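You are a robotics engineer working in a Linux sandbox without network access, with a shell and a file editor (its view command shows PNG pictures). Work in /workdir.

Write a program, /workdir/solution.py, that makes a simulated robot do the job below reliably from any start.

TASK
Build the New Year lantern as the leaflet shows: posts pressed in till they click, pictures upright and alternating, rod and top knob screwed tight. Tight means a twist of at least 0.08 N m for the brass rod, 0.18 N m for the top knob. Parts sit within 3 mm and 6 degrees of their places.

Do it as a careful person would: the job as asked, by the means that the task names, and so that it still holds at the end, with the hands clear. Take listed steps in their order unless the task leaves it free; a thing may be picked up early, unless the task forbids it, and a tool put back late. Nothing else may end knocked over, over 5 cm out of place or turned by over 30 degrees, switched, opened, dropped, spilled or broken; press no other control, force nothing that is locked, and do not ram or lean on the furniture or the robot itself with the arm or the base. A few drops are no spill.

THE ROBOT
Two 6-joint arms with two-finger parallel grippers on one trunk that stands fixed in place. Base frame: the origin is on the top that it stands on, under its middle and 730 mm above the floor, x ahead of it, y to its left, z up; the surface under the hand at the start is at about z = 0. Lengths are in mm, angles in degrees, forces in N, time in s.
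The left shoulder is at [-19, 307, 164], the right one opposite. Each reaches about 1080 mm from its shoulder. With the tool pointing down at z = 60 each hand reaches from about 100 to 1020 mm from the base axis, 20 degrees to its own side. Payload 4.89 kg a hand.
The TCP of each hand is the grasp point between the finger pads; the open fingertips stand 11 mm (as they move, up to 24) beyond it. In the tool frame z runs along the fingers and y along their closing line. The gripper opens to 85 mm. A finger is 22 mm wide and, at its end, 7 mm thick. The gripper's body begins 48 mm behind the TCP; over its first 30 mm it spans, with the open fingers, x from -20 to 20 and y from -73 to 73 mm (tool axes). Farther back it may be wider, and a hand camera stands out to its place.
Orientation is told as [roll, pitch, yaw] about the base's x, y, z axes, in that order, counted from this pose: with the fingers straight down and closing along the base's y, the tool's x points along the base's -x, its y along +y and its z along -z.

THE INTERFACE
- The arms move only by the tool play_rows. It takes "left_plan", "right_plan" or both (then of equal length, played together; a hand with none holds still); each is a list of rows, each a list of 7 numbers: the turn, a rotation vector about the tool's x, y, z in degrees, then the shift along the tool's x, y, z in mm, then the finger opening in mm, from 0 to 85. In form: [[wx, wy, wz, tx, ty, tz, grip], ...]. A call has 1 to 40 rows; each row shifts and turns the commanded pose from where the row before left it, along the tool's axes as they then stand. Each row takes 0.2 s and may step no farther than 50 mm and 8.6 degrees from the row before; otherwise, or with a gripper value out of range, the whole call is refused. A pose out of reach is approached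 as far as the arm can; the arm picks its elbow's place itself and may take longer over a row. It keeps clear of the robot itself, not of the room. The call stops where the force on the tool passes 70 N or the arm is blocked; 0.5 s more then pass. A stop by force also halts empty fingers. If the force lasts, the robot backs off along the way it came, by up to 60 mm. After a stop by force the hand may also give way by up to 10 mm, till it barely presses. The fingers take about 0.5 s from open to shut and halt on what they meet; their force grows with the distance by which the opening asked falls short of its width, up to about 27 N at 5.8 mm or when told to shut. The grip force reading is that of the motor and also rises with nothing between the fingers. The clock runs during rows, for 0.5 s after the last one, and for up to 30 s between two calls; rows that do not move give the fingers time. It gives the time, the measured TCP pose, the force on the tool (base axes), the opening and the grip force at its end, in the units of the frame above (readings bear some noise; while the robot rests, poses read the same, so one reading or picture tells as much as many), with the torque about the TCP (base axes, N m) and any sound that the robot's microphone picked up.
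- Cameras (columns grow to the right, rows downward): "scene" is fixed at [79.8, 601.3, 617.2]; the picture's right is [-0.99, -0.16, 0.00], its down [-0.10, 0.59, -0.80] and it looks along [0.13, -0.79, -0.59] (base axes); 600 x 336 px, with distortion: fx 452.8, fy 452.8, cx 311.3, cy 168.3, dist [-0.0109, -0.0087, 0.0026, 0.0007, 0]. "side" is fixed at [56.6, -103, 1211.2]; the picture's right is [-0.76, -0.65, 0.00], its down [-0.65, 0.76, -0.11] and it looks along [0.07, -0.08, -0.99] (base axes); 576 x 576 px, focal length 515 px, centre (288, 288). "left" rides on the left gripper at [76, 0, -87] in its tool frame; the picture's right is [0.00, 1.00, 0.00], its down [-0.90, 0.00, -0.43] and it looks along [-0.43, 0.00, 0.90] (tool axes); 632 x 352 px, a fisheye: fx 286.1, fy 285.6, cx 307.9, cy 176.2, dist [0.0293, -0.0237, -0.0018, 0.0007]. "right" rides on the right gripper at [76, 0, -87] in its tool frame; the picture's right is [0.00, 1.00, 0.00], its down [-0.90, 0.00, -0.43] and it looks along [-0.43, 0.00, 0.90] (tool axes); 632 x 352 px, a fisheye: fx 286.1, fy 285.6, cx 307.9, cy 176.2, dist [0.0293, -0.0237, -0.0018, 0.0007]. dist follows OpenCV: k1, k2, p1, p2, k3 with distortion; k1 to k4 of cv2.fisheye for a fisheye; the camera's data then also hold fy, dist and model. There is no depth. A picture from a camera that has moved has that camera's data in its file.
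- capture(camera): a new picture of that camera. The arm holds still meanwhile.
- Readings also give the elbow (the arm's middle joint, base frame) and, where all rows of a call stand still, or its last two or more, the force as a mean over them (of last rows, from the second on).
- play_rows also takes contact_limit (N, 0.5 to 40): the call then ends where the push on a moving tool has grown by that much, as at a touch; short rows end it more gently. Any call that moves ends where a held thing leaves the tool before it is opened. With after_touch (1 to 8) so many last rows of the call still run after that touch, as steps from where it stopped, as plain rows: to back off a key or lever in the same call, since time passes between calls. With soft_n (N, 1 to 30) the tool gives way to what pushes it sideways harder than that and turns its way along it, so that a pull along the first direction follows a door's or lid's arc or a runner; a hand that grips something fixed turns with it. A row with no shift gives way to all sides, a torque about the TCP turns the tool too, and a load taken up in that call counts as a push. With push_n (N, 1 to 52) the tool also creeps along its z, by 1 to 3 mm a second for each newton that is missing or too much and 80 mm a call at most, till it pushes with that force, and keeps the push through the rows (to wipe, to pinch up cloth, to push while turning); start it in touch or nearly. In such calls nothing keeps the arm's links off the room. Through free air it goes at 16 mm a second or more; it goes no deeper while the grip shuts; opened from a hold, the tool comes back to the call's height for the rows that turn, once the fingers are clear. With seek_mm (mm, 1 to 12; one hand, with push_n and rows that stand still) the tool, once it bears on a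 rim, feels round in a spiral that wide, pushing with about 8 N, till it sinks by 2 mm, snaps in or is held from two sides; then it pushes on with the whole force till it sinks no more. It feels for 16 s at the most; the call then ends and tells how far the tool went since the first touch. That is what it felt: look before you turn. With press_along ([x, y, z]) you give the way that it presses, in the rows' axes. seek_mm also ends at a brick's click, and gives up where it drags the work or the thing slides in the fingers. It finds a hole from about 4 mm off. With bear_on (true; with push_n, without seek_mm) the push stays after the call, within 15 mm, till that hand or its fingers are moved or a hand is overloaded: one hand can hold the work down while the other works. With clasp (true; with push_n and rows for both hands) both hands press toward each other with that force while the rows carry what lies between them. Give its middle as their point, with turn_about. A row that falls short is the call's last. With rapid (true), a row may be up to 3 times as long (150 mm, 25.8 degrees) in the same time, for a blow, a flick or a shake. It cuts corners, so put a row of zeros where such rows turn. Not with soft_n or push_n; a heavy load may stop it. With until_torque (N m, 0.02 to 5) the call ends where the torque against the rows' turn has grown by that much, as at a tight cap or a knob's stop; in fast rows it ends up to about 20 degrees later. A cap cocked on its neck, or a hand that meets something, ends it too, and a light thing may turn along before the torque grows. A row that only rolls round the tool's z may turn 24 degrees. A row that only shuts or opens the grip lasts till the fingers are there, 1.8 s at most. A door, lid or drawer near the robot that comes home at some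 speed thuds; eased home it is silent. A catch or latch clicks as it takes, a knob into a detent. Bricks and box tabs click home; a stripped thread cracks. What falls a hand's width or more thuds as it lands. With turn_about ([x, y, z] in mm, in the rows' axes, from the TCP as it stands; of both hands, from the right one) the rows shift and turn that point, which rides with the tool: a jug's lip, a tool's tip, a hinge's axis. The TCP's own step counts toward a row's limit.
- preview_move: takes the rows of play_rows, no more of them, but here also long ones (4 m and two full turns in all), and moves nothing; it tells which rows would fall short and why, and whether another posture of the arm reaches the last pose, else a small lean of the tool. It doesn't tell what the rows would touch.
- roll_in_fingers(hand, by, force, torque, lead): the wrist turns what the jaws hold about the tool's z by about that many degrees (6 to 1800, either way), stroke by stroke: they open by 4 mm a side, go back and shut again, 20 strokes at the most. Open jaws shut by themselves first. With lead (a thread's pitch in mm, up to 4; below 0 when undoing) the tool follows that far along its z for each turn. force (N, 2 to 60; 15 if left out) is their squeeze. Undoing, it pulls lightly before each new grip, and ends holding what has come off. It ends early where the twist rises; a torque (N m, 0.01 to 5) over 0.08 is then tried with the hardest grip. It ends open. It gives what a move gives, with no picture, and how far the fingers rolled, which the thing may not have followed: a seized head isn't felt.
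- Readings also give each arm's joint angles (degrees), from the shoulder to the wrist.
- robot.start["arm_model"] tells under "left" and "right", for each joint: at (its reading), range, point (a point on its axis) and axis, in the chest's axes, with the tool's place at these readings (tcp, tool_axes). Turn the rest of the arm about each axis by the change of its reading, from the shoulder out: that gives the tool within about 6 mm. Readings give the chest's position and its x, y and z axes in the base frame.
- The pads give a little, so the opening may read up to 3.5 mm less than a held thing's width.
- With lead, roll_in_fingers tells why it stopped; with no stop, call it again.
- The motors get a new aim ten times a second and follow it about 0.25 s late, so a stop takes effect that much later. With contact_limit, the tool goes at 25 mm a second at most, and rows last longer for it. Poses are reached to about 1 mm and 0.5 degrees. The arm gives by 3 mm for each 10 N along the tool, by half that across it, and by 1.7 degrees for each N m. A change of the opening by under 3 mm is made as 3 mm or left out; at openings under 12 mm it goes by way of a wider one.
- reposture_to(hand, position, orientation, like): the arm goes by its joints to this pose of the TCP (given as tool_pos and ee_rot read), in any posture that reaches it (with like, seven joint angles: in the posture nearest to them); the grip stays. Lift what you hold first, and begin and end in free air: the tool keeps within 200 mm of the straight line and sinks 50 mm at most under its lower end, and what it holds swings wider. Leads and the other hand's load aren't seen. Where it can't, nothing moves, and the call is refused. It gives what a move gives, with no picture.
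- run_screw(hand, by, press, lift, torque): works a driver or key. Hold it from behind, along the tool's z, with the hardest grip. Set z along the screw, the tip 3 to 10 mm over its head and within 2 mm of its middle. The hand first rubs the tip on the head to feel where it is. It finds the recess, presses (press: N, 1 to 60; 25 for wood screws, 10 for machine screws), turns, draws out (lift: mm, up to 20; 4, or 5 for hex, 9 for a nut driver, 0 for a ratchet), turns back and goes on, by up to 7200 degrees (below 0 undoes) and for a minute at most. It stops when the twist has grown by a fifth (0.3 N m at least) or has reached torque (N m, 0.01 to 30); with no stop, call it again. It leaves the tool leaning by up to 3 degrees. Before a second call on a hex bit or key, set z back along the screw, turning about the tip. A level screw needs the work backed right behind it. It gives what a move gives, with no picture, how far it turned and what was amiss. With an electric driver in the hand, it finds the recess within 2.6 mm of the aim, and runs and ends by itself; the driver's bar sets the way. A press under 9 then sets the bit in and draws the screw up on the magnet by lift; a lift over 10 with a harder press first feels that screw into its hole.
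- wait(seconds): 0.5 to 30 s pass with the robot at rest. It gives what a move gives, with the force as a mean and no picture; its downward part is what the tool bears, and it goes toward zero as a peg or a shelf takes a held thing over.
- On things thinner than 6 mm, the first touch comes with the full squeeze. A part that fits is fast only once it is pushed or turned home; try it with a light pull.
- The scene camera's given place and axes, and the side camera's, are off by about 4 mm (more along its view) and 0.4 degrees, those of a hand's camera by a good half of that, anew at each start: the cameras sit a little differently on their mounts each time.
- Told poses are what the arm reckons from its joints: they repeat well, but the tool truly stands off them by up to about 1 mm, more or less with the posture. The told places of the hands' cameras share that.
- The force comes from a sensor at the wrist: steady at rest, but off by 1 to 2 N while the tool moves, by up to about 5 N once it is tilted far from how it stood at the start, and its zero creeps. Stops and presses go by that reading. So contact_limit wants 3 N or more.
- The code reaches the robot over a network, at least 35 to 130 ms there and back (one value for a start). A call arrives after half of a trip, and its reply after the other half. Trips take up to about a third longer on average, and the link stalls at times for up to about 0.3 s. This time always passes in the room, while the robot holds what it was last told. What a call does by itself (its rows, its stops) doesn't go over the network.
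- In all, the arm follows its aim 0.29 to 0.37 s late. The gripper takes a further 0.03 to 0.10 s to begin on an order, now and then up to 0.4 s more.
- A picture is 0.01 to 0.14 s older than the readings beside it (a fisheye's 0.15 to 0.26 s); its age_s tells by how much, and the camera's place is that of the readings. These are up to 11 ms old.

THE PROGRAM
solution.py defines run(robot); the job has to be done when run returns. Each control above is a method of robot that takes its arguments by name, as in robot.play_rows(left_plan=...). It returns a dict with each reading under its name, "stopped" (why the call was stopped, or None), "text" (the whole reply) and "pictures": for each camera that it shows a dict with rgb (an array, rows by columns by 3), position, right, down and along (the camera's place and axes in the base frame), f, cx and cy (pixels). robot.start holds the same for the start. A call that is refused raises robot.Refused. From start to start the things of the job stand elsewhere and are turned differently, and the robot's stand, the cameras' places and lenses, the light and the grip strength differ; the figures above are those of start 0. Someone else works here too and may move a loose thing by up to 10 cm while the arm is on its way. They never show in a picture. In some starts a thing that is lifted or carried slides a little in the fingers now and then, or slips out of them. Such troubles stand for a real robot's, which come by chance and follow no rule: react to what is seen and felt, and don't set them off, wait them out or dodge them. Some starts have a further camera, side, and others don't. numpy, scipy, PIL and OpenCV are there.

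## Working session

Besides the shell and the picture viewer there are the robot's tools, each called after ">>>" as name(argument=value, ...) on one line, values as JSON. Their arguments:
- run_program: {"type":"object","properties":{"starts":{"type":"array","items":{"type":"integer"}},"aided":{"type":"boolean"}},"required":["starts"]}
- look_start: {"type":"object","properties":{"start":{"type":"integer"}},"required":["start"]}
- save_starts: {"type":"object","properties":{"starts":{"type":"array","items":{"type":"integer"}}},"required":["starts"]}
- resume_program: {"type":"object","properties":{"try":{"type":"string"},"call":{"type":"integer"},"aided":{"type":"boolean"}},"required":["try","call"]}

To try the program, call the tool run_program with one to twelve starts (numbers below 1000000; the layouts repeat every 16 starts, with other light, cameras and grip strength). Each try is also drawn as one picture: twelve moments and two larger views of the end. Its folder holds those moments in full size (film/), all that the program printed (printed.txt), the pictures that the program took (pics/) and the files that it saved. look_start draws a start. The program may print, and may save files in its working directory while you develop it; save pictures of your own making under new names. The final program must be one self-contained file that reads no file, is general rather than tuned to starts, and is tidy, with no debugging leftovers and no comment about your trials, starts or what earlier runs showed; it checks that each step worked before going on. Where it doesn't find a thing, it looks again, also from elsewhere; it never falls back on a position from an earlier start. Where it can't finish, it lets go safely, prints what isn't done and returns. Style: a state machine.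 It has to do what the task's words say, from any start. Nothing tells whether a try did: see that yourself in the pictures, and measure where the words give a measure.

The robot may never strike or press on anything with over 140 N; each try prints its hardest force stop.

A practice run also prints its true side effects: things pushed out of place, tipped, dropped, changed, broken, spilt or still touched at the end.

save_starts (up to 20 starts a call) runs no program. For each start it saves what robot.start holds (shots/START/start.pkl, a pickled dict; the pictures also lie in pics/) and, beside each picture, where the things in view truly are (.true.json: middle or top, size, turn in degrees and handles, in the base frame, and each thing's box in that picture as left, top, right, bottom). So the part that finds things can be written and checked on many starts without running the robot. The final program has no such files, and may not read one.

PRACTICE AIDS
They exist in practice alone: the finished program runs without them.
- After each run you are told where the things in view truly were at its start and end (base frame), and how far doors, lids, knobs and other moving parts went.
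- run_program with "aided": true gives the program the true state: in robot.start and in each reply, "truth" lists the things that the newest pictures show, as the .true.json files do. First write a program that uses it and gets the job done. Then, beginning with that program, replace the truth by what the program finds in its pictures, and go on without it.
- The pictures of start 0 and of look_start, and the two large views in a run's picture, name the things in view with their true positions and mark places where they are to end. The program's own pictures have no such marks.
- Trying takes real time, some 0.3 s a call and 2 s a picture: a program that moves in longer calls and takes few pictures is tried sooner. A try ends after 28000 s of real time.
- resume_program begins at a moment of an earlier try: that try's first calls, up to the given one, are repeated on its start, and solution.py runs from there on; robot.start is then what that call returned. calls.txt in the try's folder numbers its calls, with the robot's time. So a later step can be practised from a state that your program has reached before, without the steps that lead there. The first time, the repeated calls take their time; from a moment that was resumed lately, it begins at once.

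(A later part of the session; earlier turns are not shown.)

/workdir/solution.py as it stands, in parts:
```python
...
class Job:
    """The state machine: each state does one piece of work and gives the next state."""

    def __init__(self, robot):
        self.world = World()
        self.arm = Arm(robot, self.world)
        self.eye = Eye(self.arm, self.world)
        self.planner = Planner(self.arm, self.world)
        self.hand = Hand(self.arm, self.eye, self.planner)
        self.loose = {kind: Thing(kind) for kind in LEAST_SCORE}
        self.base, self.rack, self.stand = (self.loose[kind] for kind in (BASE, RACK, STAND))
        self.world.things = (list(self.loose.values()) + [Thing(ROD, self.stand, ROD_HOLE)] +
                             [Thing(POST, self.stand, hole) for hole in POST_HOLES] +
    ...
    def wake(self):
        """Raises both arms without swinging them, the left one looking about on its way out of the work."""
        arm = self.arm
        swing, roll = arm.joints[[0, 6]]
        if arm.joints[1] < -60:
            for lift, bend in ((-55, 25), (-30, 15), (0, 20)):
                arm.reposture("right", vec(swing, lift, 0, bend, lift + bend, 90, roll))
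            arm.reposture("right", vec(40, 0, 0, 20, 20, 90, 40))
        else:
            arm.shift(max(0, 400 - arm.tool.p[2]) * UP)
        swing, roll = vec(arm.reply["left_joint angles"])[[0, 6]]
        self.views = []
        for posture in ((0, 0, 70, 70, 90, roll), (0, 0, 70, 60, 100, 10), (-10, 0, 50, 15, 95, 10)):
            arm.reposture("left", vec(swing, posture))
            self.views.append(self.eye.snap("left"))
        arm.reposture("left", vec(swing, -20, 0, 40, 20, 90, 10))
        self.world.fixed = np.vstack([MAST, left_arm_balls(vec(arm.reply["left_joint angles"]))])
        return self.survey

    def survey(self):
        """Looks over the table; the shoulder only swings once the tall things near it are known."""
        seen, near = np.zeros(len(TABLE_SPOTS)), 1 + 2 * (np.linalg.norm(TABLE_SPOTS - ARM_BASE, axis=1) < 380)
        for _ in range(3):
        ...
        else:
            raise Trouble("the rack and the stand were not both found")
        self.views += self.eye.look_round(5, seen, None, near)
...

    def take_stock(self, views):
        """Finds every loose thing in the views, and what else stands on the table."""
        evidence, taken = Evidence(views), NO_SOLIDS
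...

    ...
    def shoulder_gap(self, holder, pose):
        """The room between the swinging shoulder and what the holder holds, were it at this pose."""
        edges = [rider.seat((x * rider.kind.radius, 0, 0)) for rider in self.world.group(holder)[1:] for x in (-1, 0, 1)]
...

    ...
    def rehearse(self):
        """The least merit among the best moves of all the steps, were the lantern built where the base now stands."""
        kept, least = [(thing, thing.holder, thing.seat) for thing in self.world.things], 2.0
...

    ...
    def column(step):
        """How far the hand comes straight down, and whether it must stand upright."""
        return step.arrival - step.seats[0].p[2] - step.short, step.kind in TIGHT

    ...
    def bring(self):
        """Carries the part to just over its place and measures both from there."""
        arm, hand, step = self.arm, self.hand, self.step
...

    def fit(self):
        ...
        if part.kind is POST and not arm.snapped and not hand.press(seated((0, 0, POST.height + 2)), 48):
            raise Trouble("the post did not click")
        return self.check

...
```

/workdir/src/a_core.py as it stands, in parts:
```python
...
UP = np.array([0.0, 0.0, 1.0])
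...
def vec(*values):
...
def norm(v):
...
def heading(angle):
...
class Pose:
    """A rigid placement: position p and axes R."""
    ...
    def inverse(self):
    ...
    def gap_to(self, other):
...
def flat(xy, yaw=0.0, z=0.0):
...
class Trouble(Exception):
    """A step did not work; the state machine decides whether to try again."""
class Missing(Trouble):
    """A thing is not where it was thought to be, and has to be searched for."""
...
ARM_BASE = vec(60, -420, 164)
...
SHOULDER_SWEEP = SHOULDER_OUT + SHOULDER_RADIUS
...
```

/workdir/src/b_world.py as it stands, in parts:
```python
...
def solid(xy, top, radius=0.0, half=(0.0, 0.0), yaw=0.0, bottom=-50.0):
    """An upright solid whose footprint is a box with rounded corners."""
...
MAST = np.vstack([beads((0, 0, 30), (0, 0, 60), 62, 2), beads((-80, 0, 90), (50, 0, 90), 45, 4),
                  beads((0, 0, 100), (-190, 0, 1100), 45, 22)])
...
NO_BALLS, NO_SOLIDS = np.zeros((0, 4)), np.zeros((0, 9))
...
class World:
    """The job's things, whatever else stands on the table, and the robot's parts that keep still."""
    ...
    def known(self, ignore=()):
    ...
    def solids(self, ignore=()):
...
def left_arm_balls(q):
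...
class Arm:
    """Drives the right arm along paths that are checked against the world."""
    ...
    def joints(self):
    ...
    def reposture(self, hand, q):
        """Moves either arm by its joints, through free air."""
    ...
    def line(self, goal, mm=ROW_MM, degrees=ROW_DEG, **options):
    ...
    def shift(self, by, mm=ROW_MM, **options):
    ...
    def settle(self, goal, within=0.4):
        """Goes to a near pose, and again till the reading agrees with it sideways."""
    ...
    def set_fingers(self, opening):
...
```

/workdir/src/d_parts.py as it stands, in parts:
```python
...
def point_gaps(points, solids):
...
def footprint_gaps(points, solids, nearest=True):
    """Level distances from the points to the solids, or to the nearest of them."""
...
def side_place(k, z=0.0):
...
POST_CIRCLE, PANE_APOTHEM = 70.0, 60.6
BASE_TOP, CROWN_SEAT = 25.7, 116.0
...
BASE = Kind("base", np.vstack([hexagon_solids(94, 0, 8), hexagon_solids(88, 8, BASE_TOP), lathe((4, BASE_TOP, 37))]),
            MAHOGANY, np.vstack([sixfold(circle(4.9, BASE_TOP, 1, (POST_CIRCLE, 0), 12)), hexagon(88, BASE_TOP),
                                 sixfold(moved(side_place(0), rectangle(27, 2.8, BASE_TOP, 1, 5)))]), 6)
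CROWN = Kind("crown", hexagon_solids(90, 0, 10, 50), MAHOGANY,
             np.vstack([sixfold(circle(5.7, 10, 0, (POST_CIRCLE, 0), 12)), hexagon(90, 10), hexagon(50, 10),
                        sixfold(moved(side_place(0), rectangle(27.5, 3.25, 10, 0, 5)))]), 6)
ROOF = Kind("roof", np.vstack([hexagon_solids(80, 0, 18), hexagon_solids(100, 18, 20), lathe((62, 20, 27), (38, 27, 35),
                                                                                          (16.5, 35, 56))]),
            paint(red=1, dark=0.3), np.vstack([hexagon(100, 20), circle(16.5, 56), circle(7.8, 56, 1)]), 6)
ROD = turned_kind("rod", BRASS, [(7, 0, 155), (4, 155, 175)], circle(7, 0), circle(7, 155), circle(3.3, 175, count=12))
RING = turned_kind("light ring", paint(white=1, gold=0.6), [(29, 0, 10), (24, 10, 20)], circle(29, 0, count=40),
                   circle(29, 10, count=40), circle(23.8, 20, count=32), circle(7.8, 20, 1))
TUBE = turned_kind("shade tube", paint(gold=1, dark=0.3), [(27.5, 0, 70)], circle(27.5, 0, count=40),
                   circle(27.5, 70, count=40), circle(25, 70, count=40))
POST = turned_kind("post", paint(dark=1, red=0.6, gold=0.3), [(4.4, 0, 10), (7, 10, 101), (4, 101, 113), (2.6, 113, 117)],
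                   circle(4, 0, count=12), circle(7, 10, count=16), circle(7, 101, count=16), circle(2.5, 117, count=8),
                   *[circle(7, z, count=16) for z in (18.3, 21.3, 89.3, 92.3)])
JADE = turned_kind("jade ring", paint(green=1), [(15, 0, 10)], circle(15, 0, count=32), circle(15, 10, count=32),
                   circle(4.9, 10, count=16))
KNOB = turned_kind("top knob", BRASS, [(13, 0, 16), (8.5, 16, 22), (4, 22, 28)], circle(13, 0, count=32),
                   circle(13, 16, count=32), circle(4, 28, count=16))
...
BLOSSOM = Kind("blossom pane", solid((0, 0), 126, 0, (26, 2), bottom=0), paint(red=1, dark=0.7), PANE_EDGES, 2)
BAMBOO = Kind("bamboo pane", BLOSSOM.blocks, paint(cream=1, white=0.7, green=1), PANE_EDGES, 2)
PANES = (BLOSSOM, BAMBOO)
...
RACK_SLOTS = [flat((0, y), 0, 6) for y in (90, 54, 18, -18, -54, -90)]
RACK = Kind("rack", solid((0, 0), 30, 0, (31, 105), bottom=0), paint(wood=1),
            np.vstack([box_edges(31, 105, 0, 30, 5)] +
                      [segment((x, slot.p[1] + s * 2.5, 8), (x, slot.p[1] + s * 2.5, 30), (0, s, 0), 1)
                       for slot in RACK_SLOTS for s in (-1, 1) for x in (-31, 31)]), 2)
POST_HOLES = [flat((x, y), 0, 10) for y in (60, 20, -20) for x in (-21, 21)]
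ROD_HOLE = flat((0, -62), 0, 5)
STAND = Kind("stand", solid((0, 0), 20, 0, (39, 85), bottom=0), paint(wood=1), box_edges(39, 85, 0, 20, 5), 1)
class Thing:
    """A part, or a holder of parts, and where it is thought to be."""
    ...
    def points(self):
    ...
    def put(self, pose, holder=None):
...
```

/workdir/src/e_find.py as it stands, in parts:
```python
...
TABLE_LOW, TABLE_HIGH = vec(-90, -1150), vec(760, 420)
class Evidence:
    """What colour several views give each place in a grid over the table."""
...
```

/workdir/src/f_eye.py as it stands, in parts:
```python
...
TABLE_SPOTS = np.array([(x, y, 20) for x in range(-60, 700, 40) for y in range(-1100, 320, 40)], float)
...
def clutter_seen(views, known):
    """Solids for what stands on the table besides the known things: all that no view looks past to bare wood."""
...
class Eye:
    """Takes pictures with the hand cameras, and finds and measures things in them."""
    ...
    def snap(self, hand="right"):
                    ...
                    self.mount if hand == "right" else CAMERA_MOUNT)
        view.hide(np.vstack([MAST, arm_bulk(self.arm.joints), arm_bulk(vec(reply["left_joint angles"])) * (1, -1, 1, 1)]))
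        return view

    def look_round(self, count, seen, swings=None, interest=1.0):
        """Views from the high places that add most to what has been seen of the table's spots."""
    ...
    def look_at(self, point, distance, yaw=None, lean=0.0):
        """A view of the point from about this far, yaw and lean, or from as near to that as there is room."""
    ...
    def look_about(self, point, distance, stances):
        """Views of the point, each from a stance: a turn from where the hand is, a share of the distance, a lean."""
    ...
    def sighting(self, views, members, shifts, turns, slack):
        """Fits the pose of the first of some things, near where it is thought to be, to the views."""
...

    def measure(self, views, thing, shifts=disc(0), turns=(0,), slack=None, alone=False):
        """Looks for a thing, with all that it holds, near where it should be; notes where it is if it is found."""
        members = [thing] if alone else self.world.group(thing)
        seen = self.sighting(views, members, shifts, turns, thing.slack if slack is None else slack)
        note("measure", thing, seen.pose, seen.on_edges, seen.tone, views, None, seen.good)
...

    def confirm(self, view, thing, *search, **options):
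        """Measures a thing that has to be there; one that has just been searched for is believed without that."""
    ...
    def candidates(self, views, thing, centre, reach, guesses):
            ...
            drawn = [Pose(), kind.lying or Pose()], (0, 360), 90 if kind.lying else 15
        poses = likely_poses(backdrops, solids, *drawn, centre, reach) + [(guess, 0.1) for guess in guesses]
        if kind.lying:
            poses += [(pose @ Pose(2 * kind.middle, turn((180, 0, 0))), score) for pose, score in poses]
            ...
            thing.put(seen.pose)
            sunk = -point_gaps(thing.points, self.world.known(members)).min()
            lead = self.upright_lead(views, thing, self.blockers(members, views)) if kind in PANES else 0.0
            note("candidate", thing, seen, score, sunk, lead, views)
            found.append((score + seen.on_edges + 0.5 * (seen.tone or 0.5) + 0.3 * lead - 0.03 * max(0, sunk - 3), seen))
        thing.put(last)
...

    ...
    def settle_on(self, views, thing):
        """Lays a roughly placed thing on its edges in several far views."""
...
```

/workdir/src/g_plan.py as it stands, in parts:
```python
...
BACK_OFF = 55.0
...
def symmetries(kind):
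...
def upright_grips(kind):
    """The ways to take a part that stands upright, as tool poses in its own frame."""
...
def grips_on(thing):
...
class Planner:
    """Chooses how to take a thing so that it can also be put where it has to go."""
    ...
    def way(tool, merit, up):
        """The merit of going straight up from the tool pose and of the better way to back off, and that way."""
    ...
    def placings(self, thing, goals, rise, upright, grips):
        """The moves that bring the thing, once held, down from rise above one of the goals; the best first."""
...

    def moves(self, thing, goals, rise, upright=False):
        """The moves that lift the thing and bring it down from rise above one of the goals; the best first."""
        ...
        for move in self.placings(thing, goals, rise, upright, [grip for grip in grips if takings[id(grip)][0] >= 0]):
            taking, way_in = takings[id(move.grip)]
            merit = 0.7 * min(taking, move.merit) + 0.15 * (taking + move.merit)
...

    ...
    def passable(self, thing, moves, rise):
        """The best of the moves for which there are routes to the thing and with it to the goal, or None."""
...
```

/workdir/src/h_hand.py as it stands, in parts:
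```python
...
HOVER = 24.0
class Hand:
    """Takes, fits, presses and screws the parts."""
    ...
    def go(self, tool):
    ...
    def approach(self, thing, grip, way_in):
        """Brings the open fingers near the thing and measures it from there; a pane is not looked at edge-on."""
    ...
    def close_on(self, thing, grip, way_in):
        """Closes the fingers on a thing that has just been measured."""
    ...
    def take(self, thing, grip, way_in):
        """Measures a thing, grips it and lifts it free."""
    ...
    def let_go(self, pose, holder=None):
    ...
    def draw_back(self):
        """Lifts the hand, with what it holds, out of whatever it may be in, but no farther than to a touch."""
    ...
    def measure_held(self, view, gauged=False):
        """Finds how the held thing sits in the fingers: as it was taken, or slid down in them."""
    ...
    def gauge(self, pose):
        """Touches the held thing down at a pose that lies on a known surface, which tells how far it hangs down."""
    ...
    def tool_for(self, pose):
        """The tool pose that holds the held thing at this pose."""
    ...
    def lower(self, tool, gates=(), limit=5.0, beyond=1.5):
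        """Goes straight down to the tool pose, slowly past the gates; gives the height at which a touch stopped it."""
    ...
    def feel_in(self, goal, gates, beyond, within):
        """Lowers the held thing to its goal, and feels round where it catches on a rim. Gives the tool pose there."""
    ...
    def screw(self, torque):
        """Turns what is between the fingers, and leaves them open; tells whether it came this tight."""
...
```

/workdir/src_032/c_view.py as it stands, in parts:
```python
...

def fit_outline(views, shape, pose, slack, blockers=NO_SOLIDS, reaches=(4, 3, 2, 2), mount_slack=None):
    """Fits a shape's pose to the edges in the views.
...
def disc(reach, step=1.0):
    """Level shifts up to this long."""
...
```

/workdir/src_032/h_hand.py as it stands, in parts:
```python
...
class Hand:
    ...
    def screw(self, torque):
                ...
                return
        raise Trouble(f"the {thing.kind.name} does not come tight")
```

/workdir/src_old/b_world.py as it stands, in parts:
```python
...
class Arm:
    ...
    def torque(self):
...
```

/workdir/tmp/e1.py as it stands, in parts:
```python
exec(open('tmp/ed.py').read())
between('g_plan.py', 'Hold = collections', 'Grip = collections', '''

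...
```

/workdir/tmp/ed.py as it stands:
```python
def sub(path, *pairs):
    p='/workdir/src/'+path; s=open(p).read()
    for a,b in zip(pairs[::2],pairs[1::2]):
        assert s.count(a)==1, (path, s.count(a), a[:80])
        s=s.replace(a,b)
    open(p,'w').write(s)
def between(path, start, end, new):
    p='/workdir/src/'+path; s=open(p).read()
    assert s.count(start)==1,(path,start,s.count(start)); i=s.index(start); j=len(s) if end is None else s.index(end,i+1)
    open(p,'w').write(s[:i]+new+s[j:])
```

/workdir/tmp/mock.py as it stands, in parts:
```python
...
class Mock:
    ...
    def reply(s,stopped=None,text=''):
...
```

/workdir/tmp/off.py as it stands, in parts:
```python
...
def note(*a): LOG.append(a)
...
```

```bash
cd /workdir && cat > src/k_job.py <<'EOF'


# ---------------------------------------------------------------- the job

class Step(collections.namedtuple("Step", "kind seats entry gates arrival short torque proud", defaults=(0, 0, 3.5))):
    """Where a part goes. Seats and heights are in the frame of what takes it.

    The part is carried to the height arrival, first meets what takes it at entry and passes tight openings at the
    gates. The fingers stop short of the seat by so much, and a screwed part is then tightened to the torque.
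    It counts as seated where it seems to stand less than proud above its seat.
    """

    def above(self, height):
        """A height, counted from where the fingers stop."""
        return np.subtract(height, self.seats[0].p[2] + self.short)

    @property
    def column(self):
        """How far the hand comes straight down, and whether it must stand upright."""
        return self.above(self.arrival), self.torque > 0


def on_axis(z):
    return [flat((0, 0), 0, z)]


def pane_step(kind, sides):
    return Step(kind, [side_place(k, BASE_TOP - 12) for k in sides], ROOF_SEAT, (ROOF_SEAT, BASE_TOP), 170, 8.7, 0, 7)


ROD_TOP, ROOF_SEAT = BASE_TOP + 175, CROWN_SEAT + 10
OVER_ROD = ROD_TOP + 30
POST_SEATS = [flat(POST_CIRCLE * heading(60 * k), 0, BASE_TOP - 10) for k in range(6)]
STEPS = [Step(ROD, on_axis(BASE_TOP), 37, (), 70, 8.3, 0.11),
         Step(RING, on_axis(BASE_TOP), ROD_TOP, (ROD_TOP, ROD_TOP - 20), OVER_ROD, proud=4),
         Step(TUBE, on_axis(BASE_TOP + 10), ROD_TOP, (BASE_TOP + 20,), OVER_ROD, proud=5),
         *6 * [Step(POST, POST_SEATS, BASE_TOP, (BASE_TOP,), 160, 2, proud=6)],
         Step(CROWN, on_axis(CROWN_SEAT), 132, (132, 128), OVER_ROD),
         *3 * [pane_step(BLOSSOM, (0, 2, 4))],
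         *3 * [pane_step(BAMBOO, (1, 3, 5))],
         Step(ROOF, on_axis(ROOF_SEAT), ROD_TOP, (ROD_TOP - 35, ROD_TOP - 55, 140), OVER_ROD),
         Step(JADE, on_axis(ROOF_SEAT + 56), ROD_TOP, (ROD_TOP,), OVER_ROD),
         Step(KNOB, on_axis(ROOF_SEAT + 66), ROD_TOP, (), OVER_ROD, 5.7, 0.23)]
SHELVINGS = ([Step(kind, [slot], 30, (30,), 150) for kind in PANES for slot in RACK_SLOTS] +
             [Step(POST, [hole], 20, (20,), 150) for hole in POST_HOLES] + [Step(ROD, [ROD_HOLE], 20, (20,), 60)])
LEAST_SCORE = {ROOF: 0.42, CROWN: 0.5, BASE: 0.45, RACK: 0.24, STAND: 0.25, TUBE: 0.35, RING: 0.3, JADE: 0.2,
               KNOB: 0.38}
PATIENCE = 7

# A part's trip by a move to a place, and the state that follows it.
Errand = collections.namedtuple("Errand", "part step move place then")


def on_table(kind, poses):
    level = poses[0].p[2]
    return Step(kind, poses, level + 20, (level + 12,), level + 35)


class Job:
    """The state machine: each state does one piece of work and gives the next state.

    After a trouble the work goes on from the stage that it was in.
    """

    def __init__(self, robot):
        self.world = World()
        self.arm = Arm(robot, self.world)
        self.eye = Eye(self.arm, self.world)
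        self.planner = Planner(self.arm, self.world)
        self.hand = Hand(self.arm, self.eye, self.planner)
        self.loose = {kind: Thing(kind) for kind in LEAST_SCORE}
        self.base, self.rack, self.stand = (self.loose[kind] for kind in (BASE, RACK, STAND))
        self.world.things = [*self.loose.values(), Thing(ROD, self.stand, ROD_HOLE),
                             *[Thing(POST, self.stand, hole) for hole in POST_HOLES],
                             *[Thing(PANES[k // 3], self.rack, slot) for k, slot in enumerate(RACK_SLOTS)]]
        self.views, self.table_edge = [], TABLE_LOW[1]
        self.homes, self.tracks = {}, NO_SOLIDS
        self.stage, self.troubles, self.missing = self.wake, 0, None
        self.errand = self.origin = self.unpressed = None

    def work(self):
        state = self.stage
        while state:
            note("state", self, state)
            try:
                state = state()
            except (Trouble, self.arm.robot.Refused) as trouble:
                print(f"Trouble: {trouble}.")
                self.troubles, self.missing = self.troubles + 1, getattr(trouble, "thing", None)
                state = self.recover
        self.report()

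    def report(self):
        undone = [f"the {step.kind.name} is not in place" for step in STEPS[self.built:]]
        undone += ["a post has not clicked"] * bool(self.unpressed)
        undone += [f"the {holder.kind.name} is not back in its place" for holder in self.astray()]
        print(f"Not done: {'; '.join(dict.fromkeys(undone))}." if undone else "The lantern is built.")

    # ---- finding the things

    def wake(self):
        """Raises both arms without swinging them, the left one looking about on its way out of the work."""
        arm = self.arm
        swing, roll = arm.joints[[0, 6]]
        if arm.joints[1] < -60:
            for lift, bend in ((-55, 25), (-30, 15), (0, 20)):
                arm.reposture("right", vec(swing, lift, 0, bend, lift + bend, 90, roll))
            arm.reposture("right", vec(40, 0, 0, 20, 20, 90, 40))
        else:
            arm.shift(max(0, 400 - arm.tool.p[2]) * UP)
        swing, roll = vec(arm.reply["left_joint angles"])[[0, 6]]
        for posture in ((0, 0, 70, 70, 90, roll), (0, 0, 70, 60, 100, 10), (-10, 0, 50, 15, 95, 10)):
            arm.reposture("left", vec(swing, posture))
            self.views.append(self.eye.snap("left"))
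        arm.reposture("left", vec(swing, -20, 0, 40, 20, 90, 10))
        self.world.fixed = np.vstack([MAST, left_arm_balls(vec(arm.reply["left_joint angles"]))])
        return self.survey

    def survey(self):
        """Looks over the table; the shoulder only swings once the tall things near it are known."""
        self.stage = self.survey
        seen, near = np.zeros(len(TABLE_SPOTS)), 1 + 2 * (np.linalg.norm(TABLE_SPOTS - ARM_BASE, axis=1) < 380)
        for _ in range(3):
            self.views += self.eye.look_round(4, seen, self.arm.joints[:1], near)
            self.take_stock()
            if self.rack.pose and self.stand.pose:
                self.views += self.eye.look_round(5, seen, None, near)
                self.take_stock()
                break
        if not (self.rack.pose and self.stand.pose):
            raise Trouble("the rack and the stand were not both found")
        return self.clear_rack

    def take_stock(self):
        """Finds every loose thing in the views, and what else stands on the table."""
        evidence, taken = Evidence(self.views), NO_SOLIDS
        for thing in self.loose.values():
            thing.put(None)
        for kind, thing in self.loose.items():
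            riders = [(rider.kind, rider.seat) for rider in self.world.group(thing)[1:]]
            yaws = range(0, 360, 12) if riders else range(0, 60, 10) if kind.fold else (0,)
            pose, score = evidence.best(riders or [(kind, Pose())], yaws, taken)
            note("stock", thing, pose, score)
            if score > LEAST_SCORE[kind]:
                thing.put(pose)
                taken = np.vstack([taken, thing.solids()])
        for thing in self.loose.values():
            if thing.pose and thing.kind.fold:
                self.eye.settle_on(self.views, thing)
        self.world.clutter, self.table_edge = clutter_seen(self.views, self.world.known())

    # ---- choosing errands

    def goals(self, part, step, holder):
        """The poses at which the fingers may leave the part: those of the step's seats that no like part takes."""
        seats = [holder.pose @ seat if holder else seat for seat in step.seats]
        taken = [thing.pose(part.kind.middle) for thing in self.world.things
                 if thing.pose and thing is not part and thing.kind.blocks is part.kind.blocks]
        return [seat @ turned + step.short * UP for seat in seats for turned in symmetries(part.kind)
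                if all(norm(seat(part.kind.middle) - middle) > 20 for middle in taken)]

    def moves(self, part, step, holder):
        return self.planner.moves(part, self.goals(part, step, holder), *step.column)

    def plan(self, part, step, holder, moves=None):
        """The errand that does the step with this part, or None."""
        move = self.planner.passable(part, moves or self.moves(part, step, holder), step.column[0])
        if move is None:
            return None
        place = Thing(part.kind)
        place.put(move.goal, holder)
        return Errand(part, step, move, place, self.stage)

    def free_spots(self, thing, radius, keep_out=NO_SOLIDS):
        """The thing's own place and others, as far as they are clear out to the radius, and the room beyond that."""
        spots = np.array([(x, y, 0) for x in range(0, 720, 12) for y in range(-1140, 400, 12)], float)
        spots = np.vstack([thing.pose.p * (1, 1, 0), spots])
        others = np.vstack([self.world.solids(self.world.group(thing)), solid((0, 0), 0, 70), solid(ARM_BASE, 0, 100),
                            self.tracks, keep_out])
        gaps = np.minimum(footprint_gaps(spots, others), spots[:, 1] - self.table_edge - 30) - radius
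        return spots[gaps > 0], gaps[gaps > 0]

    def resting_steps(self, thing, keep_out):
        """Steps that put a thing aside, each with what then holds it: its holder, upright on the table, or lying."""
        kind, pose = thing.kind, thing.pose
        shelf = self.rack if kind in PANES else self.stand
        yield from ((step, shelf) for step in SHELVINGS if step.kind is kind and thing.holder is not shelf)
        rests = [(Pose(), kind.radius, (pose.yaw,))] * (kind not in PANES)
        rests += [(kind.lying, kind.height / 2, range(0, 360, 30))] * bool(kind.lying and pose.tilt > 15)
        for rest, radius, yaws in rests:
            spots, gaps = self.free_spots(thing, radius + 14, keep_out)
            away, out = np.linalg.norm(spots - pose.p, axis=1), np.linalg.norm((spots - ARM_BASE)[:, :2], axis=1)
            cost = 0.2 * away + 1000 * (away < 30) + 2 * np.maximum(0, 350 - out) + np.maximum(0, out - 620)
            cost -= np.minimum(gaps, 56)
            for _ in range(min(8, len(cost))):
                spot = spots[cost.argmin()]
                cost[np.linalg.norm(spots - spot, axis=1) < 60] += 1000
                yield on_table(kind, [flat(spot, yaw) @ rest for yaw in yaws]), None

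    def parking(self, thing, keep_out=NO_SOLIDS, suits=lambda: True):
        """An errand that puts a thing aside where, if it then stands, it suits; or None."""
        start = thing.holder, thing.seat
        if thing is not self.arm.held and not self.planner.takings(thing):
            return None
        for step, holder in self.resting_steps(thing, keep_out):
            goals, held, self.arm.held = self.goals(thing, step, holder), self.arm.held, None
            thing.put(goals[0] if goals else thing.pose, holder)
            suited = goals and (thing.pose.tilt > 15 or suits())
            (thing.holder, thing.seat), self.arm.held = start, held
            errand = suited and self.plan(thing, step, holder)
            if errand:
                return errand
        return None

    def detour(self, errand):
        """Sets out on an errand that only prepares the work; those count against the patience."""
        self.troubles, self.errand = self.troubles + 1, errand
        return self.fetch if self.troubles <= PATIENCE else self.recover

    # ---- making room

    def shoulder_gap(self, holder, pose):
        """The room between the swinging shoulder and what the holder holds, were it at this pose."""
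        edges = [rider.seat((x * rider.kind.radius, 0, 0)) for rider in self.world.group(holder)[1:] for x in (-1, 0, 1)]
        away = np.linalg.norm((pose(np.reshape(edges, (-1, 3))) - ARM_BASE)[:, :2], axis=1)
        return away.min(initial=1e3) - SHOULDER_SWEEP

    def plan_tow(self, holder, wanted, ignore=()):
        panes = self.world.group(holder)[1:] if holder is self.rack else []
        return self.planner.tow(holder, panes or [holder], wanted, self.table_edge, ignore)

    def make_room(self, holder, suits=lambda pose: True):
        """Slides a holder out of the shoulder's sweep to a pose that suits, or sets out to move a part that hinders
        that. Gives the next state, or None where neither can be done."""
        riders = self.world.group(holder)[1:]

        def wanted(pose):
            off_mast = min(norm((pose @ rider.seat).p[:2]) for rider in riders) > 150
            return off_mast and self.shoulder_gap(holder, pose) > 12 and suits(pose)

        tow = self.plan_tow(holder, wanted)
        if tow:
            self.troubles += 1
            self.homes.setdefault(holder, holder.pose)
            self.tracks = np.vstack([self.tracks, *map(holder.solids, [holder.pose] + tow.path)])
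            self.hand.tow(holder, tow)
            return self.stage if self.troubles <= PATIENCE else self.recover
        near = [thing for thing in self.loose.values() if thing.pose and not thing.holder and
                thing not in (self.rack, self.stand) and len(self.world.group(thing)) == 1]
        for thing in sorted(near, key=lambda thing: norm(thing.pose.p - holder.pose.p))[:4]:
            tow = self.plan_tow(holder, wanted, [thing])
            errand = tow and self.parking(thing, np.vstack([holder.solids(pose) for pose in tow.path]))
            if errand:
                return self.detour(errand)
        return None

    def clear_rack(self):
        self.stage = self.clear_rack
        return self.shoulder_gap(self.rack, self.rack.pose) < 5 and self.make_room(self.rack) or self.place_base

    def rehearse(self):
        """The least merit among the best moves of all the steps, were the lantern built where the base now stands."""
        kept, least = [(thing, thing.holder, thing.seat) for thing in self.world.things], 2.0
        for step in STEPS:
            parts = self.parts_for(step)
            part, moves = self.choose(step, [part for part in parts if part.pose] or parts)
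            if not (moves and moves[0].merit > 0.75) and part.pose:
                goals = self.goals(part, step, self.base)
                moves = self.planner.placings(part, goals, *step.column, upright_grips(step.kind))
                least = least if moves else -1.0
            if least < 0:
                break
            least = min([least] + [move.merit for move in moves[:1]])
            part.put(moves[0].goal - step.short * UP if moves else self.base.pose @ step.seats[0], self.base)
        for thing, holder, seat in kept:
            thing.holder, thing.seat = holder, seat
        return least

    def place_base(self):
        """Chooses a pose for the base at which every step can be done, and sets out to take it there."""
        self.stage, base, start = self.place_base, self.base, self.base.pose
        if not start:
            raise Missing(base, "has not been seen")
        spots, gaps = self.free_spots(base, BASE.radius + 4)
        away, out = np.linalg.norm(spots - start.p, axis=1), np.linalg.norm((spots - ARM_BASE)[:, :2], axis=1)
        cost = (0.1 * away - 45 * (away < 1) + 1.2 * np.maximum(0, 365 - out) + 0.15 * np.maximum(0, out - 520) -
                0.8 * np.minimum(gaps, 26) + np.maximum(0, 290 - np.linalg.norm(spots, axis=1)))
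        cost[(out < 305) | (out > 800)] = math.inf
        best = (0.0, None)
        for _ in range(6 + 3 * self.troubles):
            if cost.min(initial=math.inf) == math.inf or best[0] > 0.7:
                break
            spot = spots[cost.argmin()]
            cost[np.linalg.norm(spots - spot, axis=1) < 40] = math.inf
            stays = norm(spot - start.p) < 1
            errand = None if stays else self.plan(base, on_table(BASE, [flat(spot, start.yaw)]), None)
            if stays or errand:
                base.put(start if stays else errand.place.pose)
                best = max(best, (self.rehearse(), errand), key=lambda option: option[0])
                note("site", spot, best[0])
                base.put(start)
        if best[0] <= 0:
            raise Trouble("there is no place to build the lantern")
        self.errand = best[1] and best[1]._replace(then=self.calibrate)
        return self.fetch if self.errand else self.calibrate

    def calibrate(self):
        self.stage, self.arm.opening = self.calibrate, 85.0
        self.eye.calibrate(self.base)
        self.troubles = 0
        return self.next_step

    # ---- building

    @property
    def built(self):
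        """How many steps are done."""
        return len(self.world.group(self.base)) - 1

    def parts_for(self, step):
        return [thing for thing in self.world.things if thing.kind is step.kind and thing.holder is not self.base]

    def choose(self, step, parts):
        """The one of the parts that is best taken next for the step, and its moves."""
        best = (parts[0], [])
        for part in sorted((part for part in parts if part.pose), key=lambda part: -norm(part.pose.p - ARM_BASE)):
            moves = self.moves(part, step, self.base)
            if moves and (not best[1] or moves[0].merit > best[1][0].merit):
                best = (part, moves)
            if moves and moves[0].merit > 0.7:
                break
        return best

    def next_step(self):
        """Chooses how to do the next step: straight away, or by standing its part where it is better taken."""
        self.stage = self.next_step
        if self.unpressed:
            return self.press
        if self.built == len(STEPS):
            return self.tidy
        step = STEPS[self.built]
        parts = [part for part in self.parts_for(step) if part.pose]
        if not parts:
            raise Missing(self.parts_for(step)[0], "has not been seen")
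        shelved = [part for part in parts if part.holder in (self.rack, self.stand)]
        strays = sorted((part for part in parts if part not in shelved), key=lambda part: part is not self.arm.held)
        for group in [[part] for part in strays] + [shelved] * bool(shelved):
            part, moves = self.choose(step, group)
            self.errand = moves and self.plan(part, step, self.base, moves)
            if not self.errand or self.errand.move.merit < 0.45:
                least = 0.3 + (self.errand.move.merit if self.errand else 0)
                aside = self.parking(part, suits=lambda: any(m.merit > least for m in self.moves(part, step, self.base)))
                if aside:
                    return self.detour(aside)
            if self.errand:
                return self.fetch
            if part is self.arm.held:
                raise Trouble(f"there is nowhere to put the {step.kind.name}")
        return self.unblock

    def unblock(self):
        """Slides a holder that keeps the hand from the next part."""
        step = STEPS[self.built]
        for holder in (self.stand, self.rack):
            parts = [part for part in self.parts_for(step) if part.holder is holder]
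            if parts or self.shoulder_gap(holder, holder.pose) < 5:
                state = self.make_room(holder, lambda pose: not parts or self.planner.in_reach(parts[0], holder, pose))
                if state:
                    return state
        if self.parts_for(step)[0].holder is None:
            raise Missing(self.parts_for(step)[0], "cannot be taken as it seems to lie")
        raise Trouble(f"there is no way to take the {step.kind.name}")

    def fetch(self):
        """Takes the errand's part; one that is already in its thread is only gripped."""
        part, step, move, place, _ = self.errand
        note("move", part, move)
        if part is self.arm.held:
            return self.bring
        self.origin, off = part.pose, part.pose.p - place.pose.p
        if step.torque and norm(off[:2]) < 4 and off[2] < -2:
            self.hand.approach(part, move.grip, move.way_in)
            self.hand.close_on(part, move.grip, move.way_in)
            return self.tighten
        self.hand.take(part, move.grip, move.way_in)
        return self.bring

    def bring(self):
        """Carries the part to just over its place and measures both from there."""
        arm, hand, eye, (part, step, _, place, _) = self.arm, self.hand, self.eye, self.errand
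        over = lambda height: hand.tool_for(place.pose) + step.above(height) * UP
        measure_holder = lambda view: eye.confirm(view, place.holder, disc(8), (-3, -1.5, 0, 1.5, 3))
        if part.kind is ROOF and place.holder and self.troubles:
            for past_roof in eye.look_about(place.pose.p, 300, [(0, 1, 0)]):
                measure_holder(past_roof)
        hand.go(over(step.arrival))
        if step.arrival > step.entry + HOVER + 12 and not arm.line(over(step.entry + HOVER), 5, contact_limit=5):
            raise Missing(place.holder)
        if part.kind is not BASE:
            view = eye.snap()
            hand.measure_held(view)
            if place.holder and part.kind is not ROOF:
                measure_holder(view)
        if step.torque:
            level, aside = (BASE_TOP, 22) if part.kind is ROD else (ROD_TOP, 8.5)
            hand.gauge(place.pose + step.above(level) * UP + aside * arm.tool.R[:, 1])
            hand.measure_held(eye.snap(), gauged=True)
        arm.settle(over(step.entry + 5), 0.4 if place.holder else 2)
        return self.fit

    def fit(self):
        """Lowers the part into its place and lets go of it, unless it is to be screwed."""
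        arm, hand, (part, step, move, place, _) = self.arm, self.hand, self.errand
        gates, arm.snapped = step.above(step.gates), False
        if place.holder is None:
            hand.lower(hand.tool_for(place.pose), gates, limit=5 if part.kind is BASE else 3.5, beyond=4)
        else:
            dropped_in = part.kind in PANES and step.short
            tool = hand.feel_in(place.pose, gates, 0 if dropped_in else 2.5, 1.6 if step.torque else 2.5)
            if step.torque:
                return self.tighten
            if part.kind is POST and place.holder is self.base:
                if not arm.snapped:
                    hand.lower(tool, (), limit=13, beyond=8)
                self.unpressed = None if arm.snapped else part
        hand.let_go(place.pose - step.short * UP, place.holder)
        arm.shift(BACK_OFF * move.way_out, 12)
        return self.press if self.unpressed else self.check

    def press(self):
        post = self.unpressed
        if not self.hand.press(post.pose((0, 0, POST.height + 2)), 48):
            raise Missing(post, "did not click")
        self.unpressed = None
        return self.check

    def tighten(self):
        part, step, move, place, _ = self.errand
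        self.arm.held = None
        part.put(place.pose - step.short * UP)
        tight = self.hand.screw(step.torque)
        self.arm.set_fingers(move.grip.opening)
        self.arm.shift(BACK_OFF * move.way_out, 12)
        if not tight:
            raise Missing(part, "does not come tight")
        part.put(part.pose, self.base)
        return self.check

    def check(self):
        """Looks whether the part is where it was left, and sits as deep as it should."""
        part, step, _, place, then = self.errand
        view, seat = self.eye.snap(), part.seat
        self.eye.confirm(view, place.holder or part, disc(6), range(-8, 9, 2))
        if place.holder is self.base:
            heights, slack = np.linspace(-3 * UP, 16 * UP, 20), vec(0.5, 0.5, 3, 0.5, 0.5, 0)
            found = self.eye.measure([view], part, heights, slack=slack)
            note("check", part, found, part.seat.p[2] - seat.p[2])
            if part.kind is not POST and not (found and part.seat.p[2] - seat.p[2] < step.proud):
                raise Missing(part, "does not seem to sit in its place")
            part.seat, self.troubles, self.planner.failed = seat, 0, []
        return then

    # ---- after a trouble

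    def recover(self):
        """Draws back; where the troubles do not end, gives up the stage for the tidying or the finish."""
        if self.troubles > PATIENCE:
            self.troubles, self.missing = 0, None
            self.stage = {self.tidy: self.finish, self.finish: None}.get(self.stage, self.tidy)
        if self.stage is None:
            return None
        self.hand.draw_back()
        return self.search if self.missing else self.resume

    def search(self):
        """Finds the missing thing anew; a part that turns out to sit in its seat counts as fitted."""
        thing, self.missing = self.missing, None
        last, mine = thing.pose, self.errand and self.errand.part is thing
        guesses = [last] + ([self.origin, self.errand.place.pose - self.errand.step.short * UP] if mine else [])
        thing.put(last)
        self.unpressed = None if thing is self.unpressed else self.unpressed
        if not self.eye.search(thing, [pose for pose in guesses if last and norm((pose.p - last.p)[:2]) < 40]):
            print(f"The {thing.kind.name} was not found.")
            thing.put(last if thing in (self.base, self.rack, self.stand) else None)
        elif mine and self.errand.place.holder and not self.errand.step.torque:
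            self.lodge(thing, self.errand.step, self.errand.place.holder)
        elif mine and self.errand.step.torque and self.errand.tight:
            self.lodge(thing, self.errand.step, self.base)
        return self.resume

    def lodge(self, part, step, holder):
        for goal in self.goals(part, step, holder):
            seat = goal - step.short * UP
            off, twisted = part.pose.p - seat.p, seat.gap_to(part.pose)[1] if part.kind.fold else part.pose.tilt
            if norm(off[:2]) < 3 and -4 < off[2] < step.proud and twisted < 5:
                part.put(seat, holder)
                part.just_found = False
                self.unpressed = part if part.kind is POST and holder is self.base else self.unpressed
                return

    def resume(self):
        """Goes on with the stage; first puts down what is held, unless the stage is to try again with it."""
        held = self.arm.held
        again = self.stage == self.next_step and self.errand and self.errand.place.holder is self.base
        if held is None or self.stage == self.finish or again and self.troubles % 3:
            return self.stage
        self.errand = self.parking(held)
        if not self.errand:
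            raise Trouble(f"there is nowhere to put the {held.kind.name}")
        return self.fetch

    # ---- ending

    def at_home(self, holder, pose, share=1.0):
        return np.all(np.less(pose.gap_to(self.homes[holder]), (36 * share, 22 * share)))

    def astray(self):
        return [holder for holder in self.homes if not self.at_home(holder, holder.pose)]

    def tidy(self):
        """Slides the rack and the stand back to where they stood."""
        self.stage = self.tidy
        for holder in self.astray()[::-1]:
            for share in (0.45, 0.9):
                tow = self.plan_tow(holder, lambda pose: self.at_home(holder, pose, share))
                if tow:
                    self.troubles += 1
                    self.hand.tow(holder, tow)
                    return self.tidy if self.troubles <= PATIENCE else self.finish
        return self.finish

    def finish(self):
        """Sets down what may still be held, and takes the hand well away from the lantern."""
        self.stage, arm = self.finish, self.arm
        if arm.held:
            self.hand.lower(arm.aim - arm.held.points[:, 2].min() * UP, limit=4)
            self.hand.let_go(arm.held.pose)
            arm.shift(BACK_OFF * UP, 12)
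        if self.base.pose:
            self.eye.look_at(self.base.pose((0, 0, 100)), 400)
        return None


def run(robot):
    Job(robot).work()
EOF
cat > tmp/e2.py <<'EOF'
exec(open('tmp/ed.py').read())
sub('k_job.py', '''        elif mine and self.errand.place.holder and not self.errand.step.torque:
            self.lodge(thing, self.errand.step, self.errand.place.holder)
        elif mine and self.errand.step.torque and self.errand.tight:
            self.lodge(thing, self.errand.step, self.base)
''', '''        elif mine and self.errand.place.holder and (fitted or not self.errand.step.torque):
            self.lodge(thing, self.errand.step, self.errand.place.holder)
''', '''        last, mine = thing.pose, self.errand and self.errand.part is thing
''', '''        last, fitted, mine = thing.pose, thing.holder is self.base, self.errand and self.errand.part is thing
''')
between('g_plan.py', '    def moves(self, thing', '            taking, way_in = takings', '''    def takings(self, thing):
        """The grips by which the thing can be lifted, each with its merit and the way to come at it."""
        grips, pose, lift = grips_on(thing), thing.pose, self.lift(thing)
        judges = self.judges(thing, grips)
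        takings = [(grip, *self.way(pose @ grip.tool, judges[grip.opening], lift)) for grip in grips]
        return [taking for taking in takings if taking[1] >= 0]

    def in_reach(self, thing, holder, pose):
        """Whether a thing could be lifted with ease, were its holder at this pose."""
        start = holder.pose
        holder.put(pose)
        merits = [merit for _, merit, _ in self.takings(thing)]
        holder.put(start)
        return max(merits, default=0) > 0.5

    def moves(self, thing, goals, rise, upright=False):
        """The moves that lift the thing and bring it down from rise above one of the goals; the best first."""
        if thing is self.arm.held:
            return self.placings(thing, goals, rise, upright, [self.arm.grip._replace(tool=thing.seat.inverse())])
        takings, moves = {grip: (merit, way_in) for grip, merit, way_in in self.takings(thing)}, []
        for move in self.placings(thing, goals, rise, upright, list(takings)):
''')
sub('g_plan.py', 'takings[id(move.grip)]', 'takings[move.grip]')
sub('f_eye.py', '''centre, reach) + [(guess, 0.1) for guess in guesses]
''', '''centre, reach) + [(guess, None) for guess in guesses]
''', '''            sunk = -point_gaps(thing.points, self.world.known(members)).min()
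''', '''            sunk = -point_gaps(thing.points, self.world.known(members)).min()
            prior = 0.1 if score is None else score - 0.03 * max(0, sunk - 3)
''', '''found.append((score + seen.on_edges + 0.5 * (seen.tone or 0.5) + 0.3 * lead - 0.03 * max(0, sunk - 3), seen))''',
'''found.append((prior + seen.on_edges + 0.5 * (seen.tone or 0.5) + 0.3 * lead, seen))''',
'slack=None, alone=False):', 'slack=None):', '''        members = [thing] if alone else self.world.group(thing)
        seen = self.sighting(views, members, shifts''', '''        seen = self.sighting(views, self.world.group(thing), shifts''')
EOF
python tmp/e2.py; cat tmp/off.py tmp/dev.py
```

```text
__name__='x'
exec(open('/workdir/tmp/sv2.py').read())
import time
LOG=[]
def note(*a): LOG.append(a)
class FR:
    def __init__(s,st,P):
        s.start=pickle.load(open(f'/workdir/shots/{st}/start.pkl','rb')); p=P[-1]; s.start['right_joint angles']=list(p['q']); s.start['left_joint angles']=list(p['ql'])
def mkview(p):
    v=View(p,Pose(*p['tool']),85,CAMERA_MOUNT); v.hide(np.vstack([MAST,arm_bulk(p['q']),arm_bulk(p['ql'])*(1,-1,1,1)])); return v
def truth(P):
    T={}
    for p in P:
        for t in p['truth']: T[(t['name'],tuple(t['centre']))]=t
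    return list(T.values())
def stock(s,fresh=False):
    import os
    P=survey(s); job=Job(FR(s,P)); job.world.fixed=np.vstack([MAST,left_arm_balls(P[-1]['ql'])]); f=f'/workdir/tmp/stock{s}.pkl'
    if fresh or not os.path.exists(f):
        job.take_stock([mkview(p) for p in P]); pickle.dump(([(t.seat.p,t.seat.R) if t.seat else None for t in job.world.things],job.world.clutter,job.table_edge),open(f,'wb'))
    else:
        seats,job.world.clutter,job.table_edge=pickle.load(open(f,'rb'))
        for t,q in zip(job.world.things,seats): t.seat=q and Pose(*q)
    return job,P
def mapimg(job,label='',k=0.25,extra=()):
    im=np.full((220,400,3),255,np.uint8); px=lambda x,y:(int((420-y)*k),int((780-x)*k))
    def dr(sol,col,fill):
        for x,y,c,s_,hx,hy,r,lo,hi in sol:
            if r>0: cv2.circle(im,px(x,y),max(1,int(r*k)),col(hi),fill)
            else:
                pts=np.array([px(x+a*hx*c-b*hy*s_,y+a*hx*s_+b*hy*c) for a,b in ((1,1),(1,-1),(-1,-1),(-1,1))])
                cv2.fillPoly(im,[pts],col(hi)) if fill<0 else cv2.polylines(im,[pts],True,col(hi))
    dr(job.world.clutter,lambda h:(int(max(0,230-h*.7)),)*3,-1); dr(job.world.known(),lambda h:(0,0,200) if h>80 else (200,80,0),1)
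    for e in extra: dr(e,lambda h:(0,170,0),1)
    cv2.circle(im,px(60,-420),int(222*k),(0,160,255)); cv2.circle(im,px(60,-420),int(84*k),(0,160,255),-1); cv2.putText(im,label,(3,14),0,0.5,(0,0,255),2); cv2.rectangle(im,(0,0),(399,219),(0,0,0)); return im
import pickle,sys
import glob
for f in sorted(glob.glob('/workdir/src/[a-z]_*.py')): exec(compile(open(f).read(),f,'exec'))
def load(path):
    P=pickle.load(open(path,'rb')); return {k:View(p,Pose(*p['tool'])) for k,p in P.items()}
def plane_img(v,c,ex,ey,xr,yr,res,grid=10,gam=0.7,label=''):
    gx=np.arange(xr[0],xr[1],res); gy=np.arange(yr[1],yr[0],-res)
    Q=vec(c)+gx[None,:,None]*ex+gy[:,None,None]*ey; uv=v.pixels(Q).astype(np.float32)
    im=cv2.remap(v.rgb,uv[...,0],uv[...,1],cv2.INTER_CUBIC)[...,::-1]; im=(255*(im/255.)**gam).astype(np.uint8).copy()
    if grid:
      for x in range(int(math.ceil(xr[0]/grid))*grid,xr[1],grid):
        for y in range(int(math.ceil(yr[0]/grid))*grid,yr[1],grid):
            cv2.circle(im,(int(round((x-xr[0])/res)),int(round((yr[1]-y)/res))),1 if x==0 or y==0 else 0,(255,255,0),-1)
    cv2.putText(im,label,(3,14),0,0.5,(255,255,255)); return im
def profile(v,xy,xr,zr,res,**k):
    d=unit(vec(xy[:2],0)-vec(v.camera.p[:2],0)); return plane_img(v,vec(xy[:2],0),np.cross(d,UP),UP,xr,zr,res,**k)
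def top(v,xy,z,h,res,**k): return plane_img(v,vec(xy[:2],z),vec(0,-1,0),vec(1,0,0),(-h,h),(-h,h),res,**k)
def tile(ims,W=1500):
    rows=[[]]
    for i in ims:
        if sum(j.shape[1] for j in rows[-1])+i.shape[1]>W: rows.append([])
        rows[-1].append(i)
    out=[]
    for r in rows:
        H=max(i.shape[0] for i in r); r=np.hstack([np.pad(i,((0,H-i.shape[0]),(0,0),(0,0))) for i in r]); out.append(r)
    W=max(r.shape[1] for r in out)
    return np.vstack([np.pad(r,((0,0),(0,W-r.shape[1]),(0,0))) for r in out])
def show(ims,W=1500,name='a'): cv2.imwrite(f'/workdir/tmp/{name}.png',tile(ims,W))
def draw(v,shape,pose,scale=3,pad=25,gam=.6,label=''):
    o=moved(pose,shape(pose.inverse()(v.camera.p))); px=v.pixels(o[:,:3]); ok=v.shows(px)
    H,W=v.rgb.shape[:2]
    lo=np.clip(px.min(0)-pad,0,[W-20,H-20]).astype(int); hi=np.clip(px.max(0)+pad,lo+20,[W,H]).astype(int)
    im=cv2.resize(v.rgb[lo[1]:hi[1],lo[0]:hi[0],::-1],None,fx=scale,fy=scale,interpolation=cv2.INTER_CUBIC); im=(255*(im/255.)**gam).astype(np.uint8)
    for p,k in zip(px,ok): cv2.circle(im,tuple(np.round((p-lo+.5)*scale-.5).astype(int).tolist()),1 if scale>2 else 0,(0,255,0) if k else (255,0,255),-1)
    cv2.putText(im,label,(3,14),0,0.5,(255,255,255)); return im
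```

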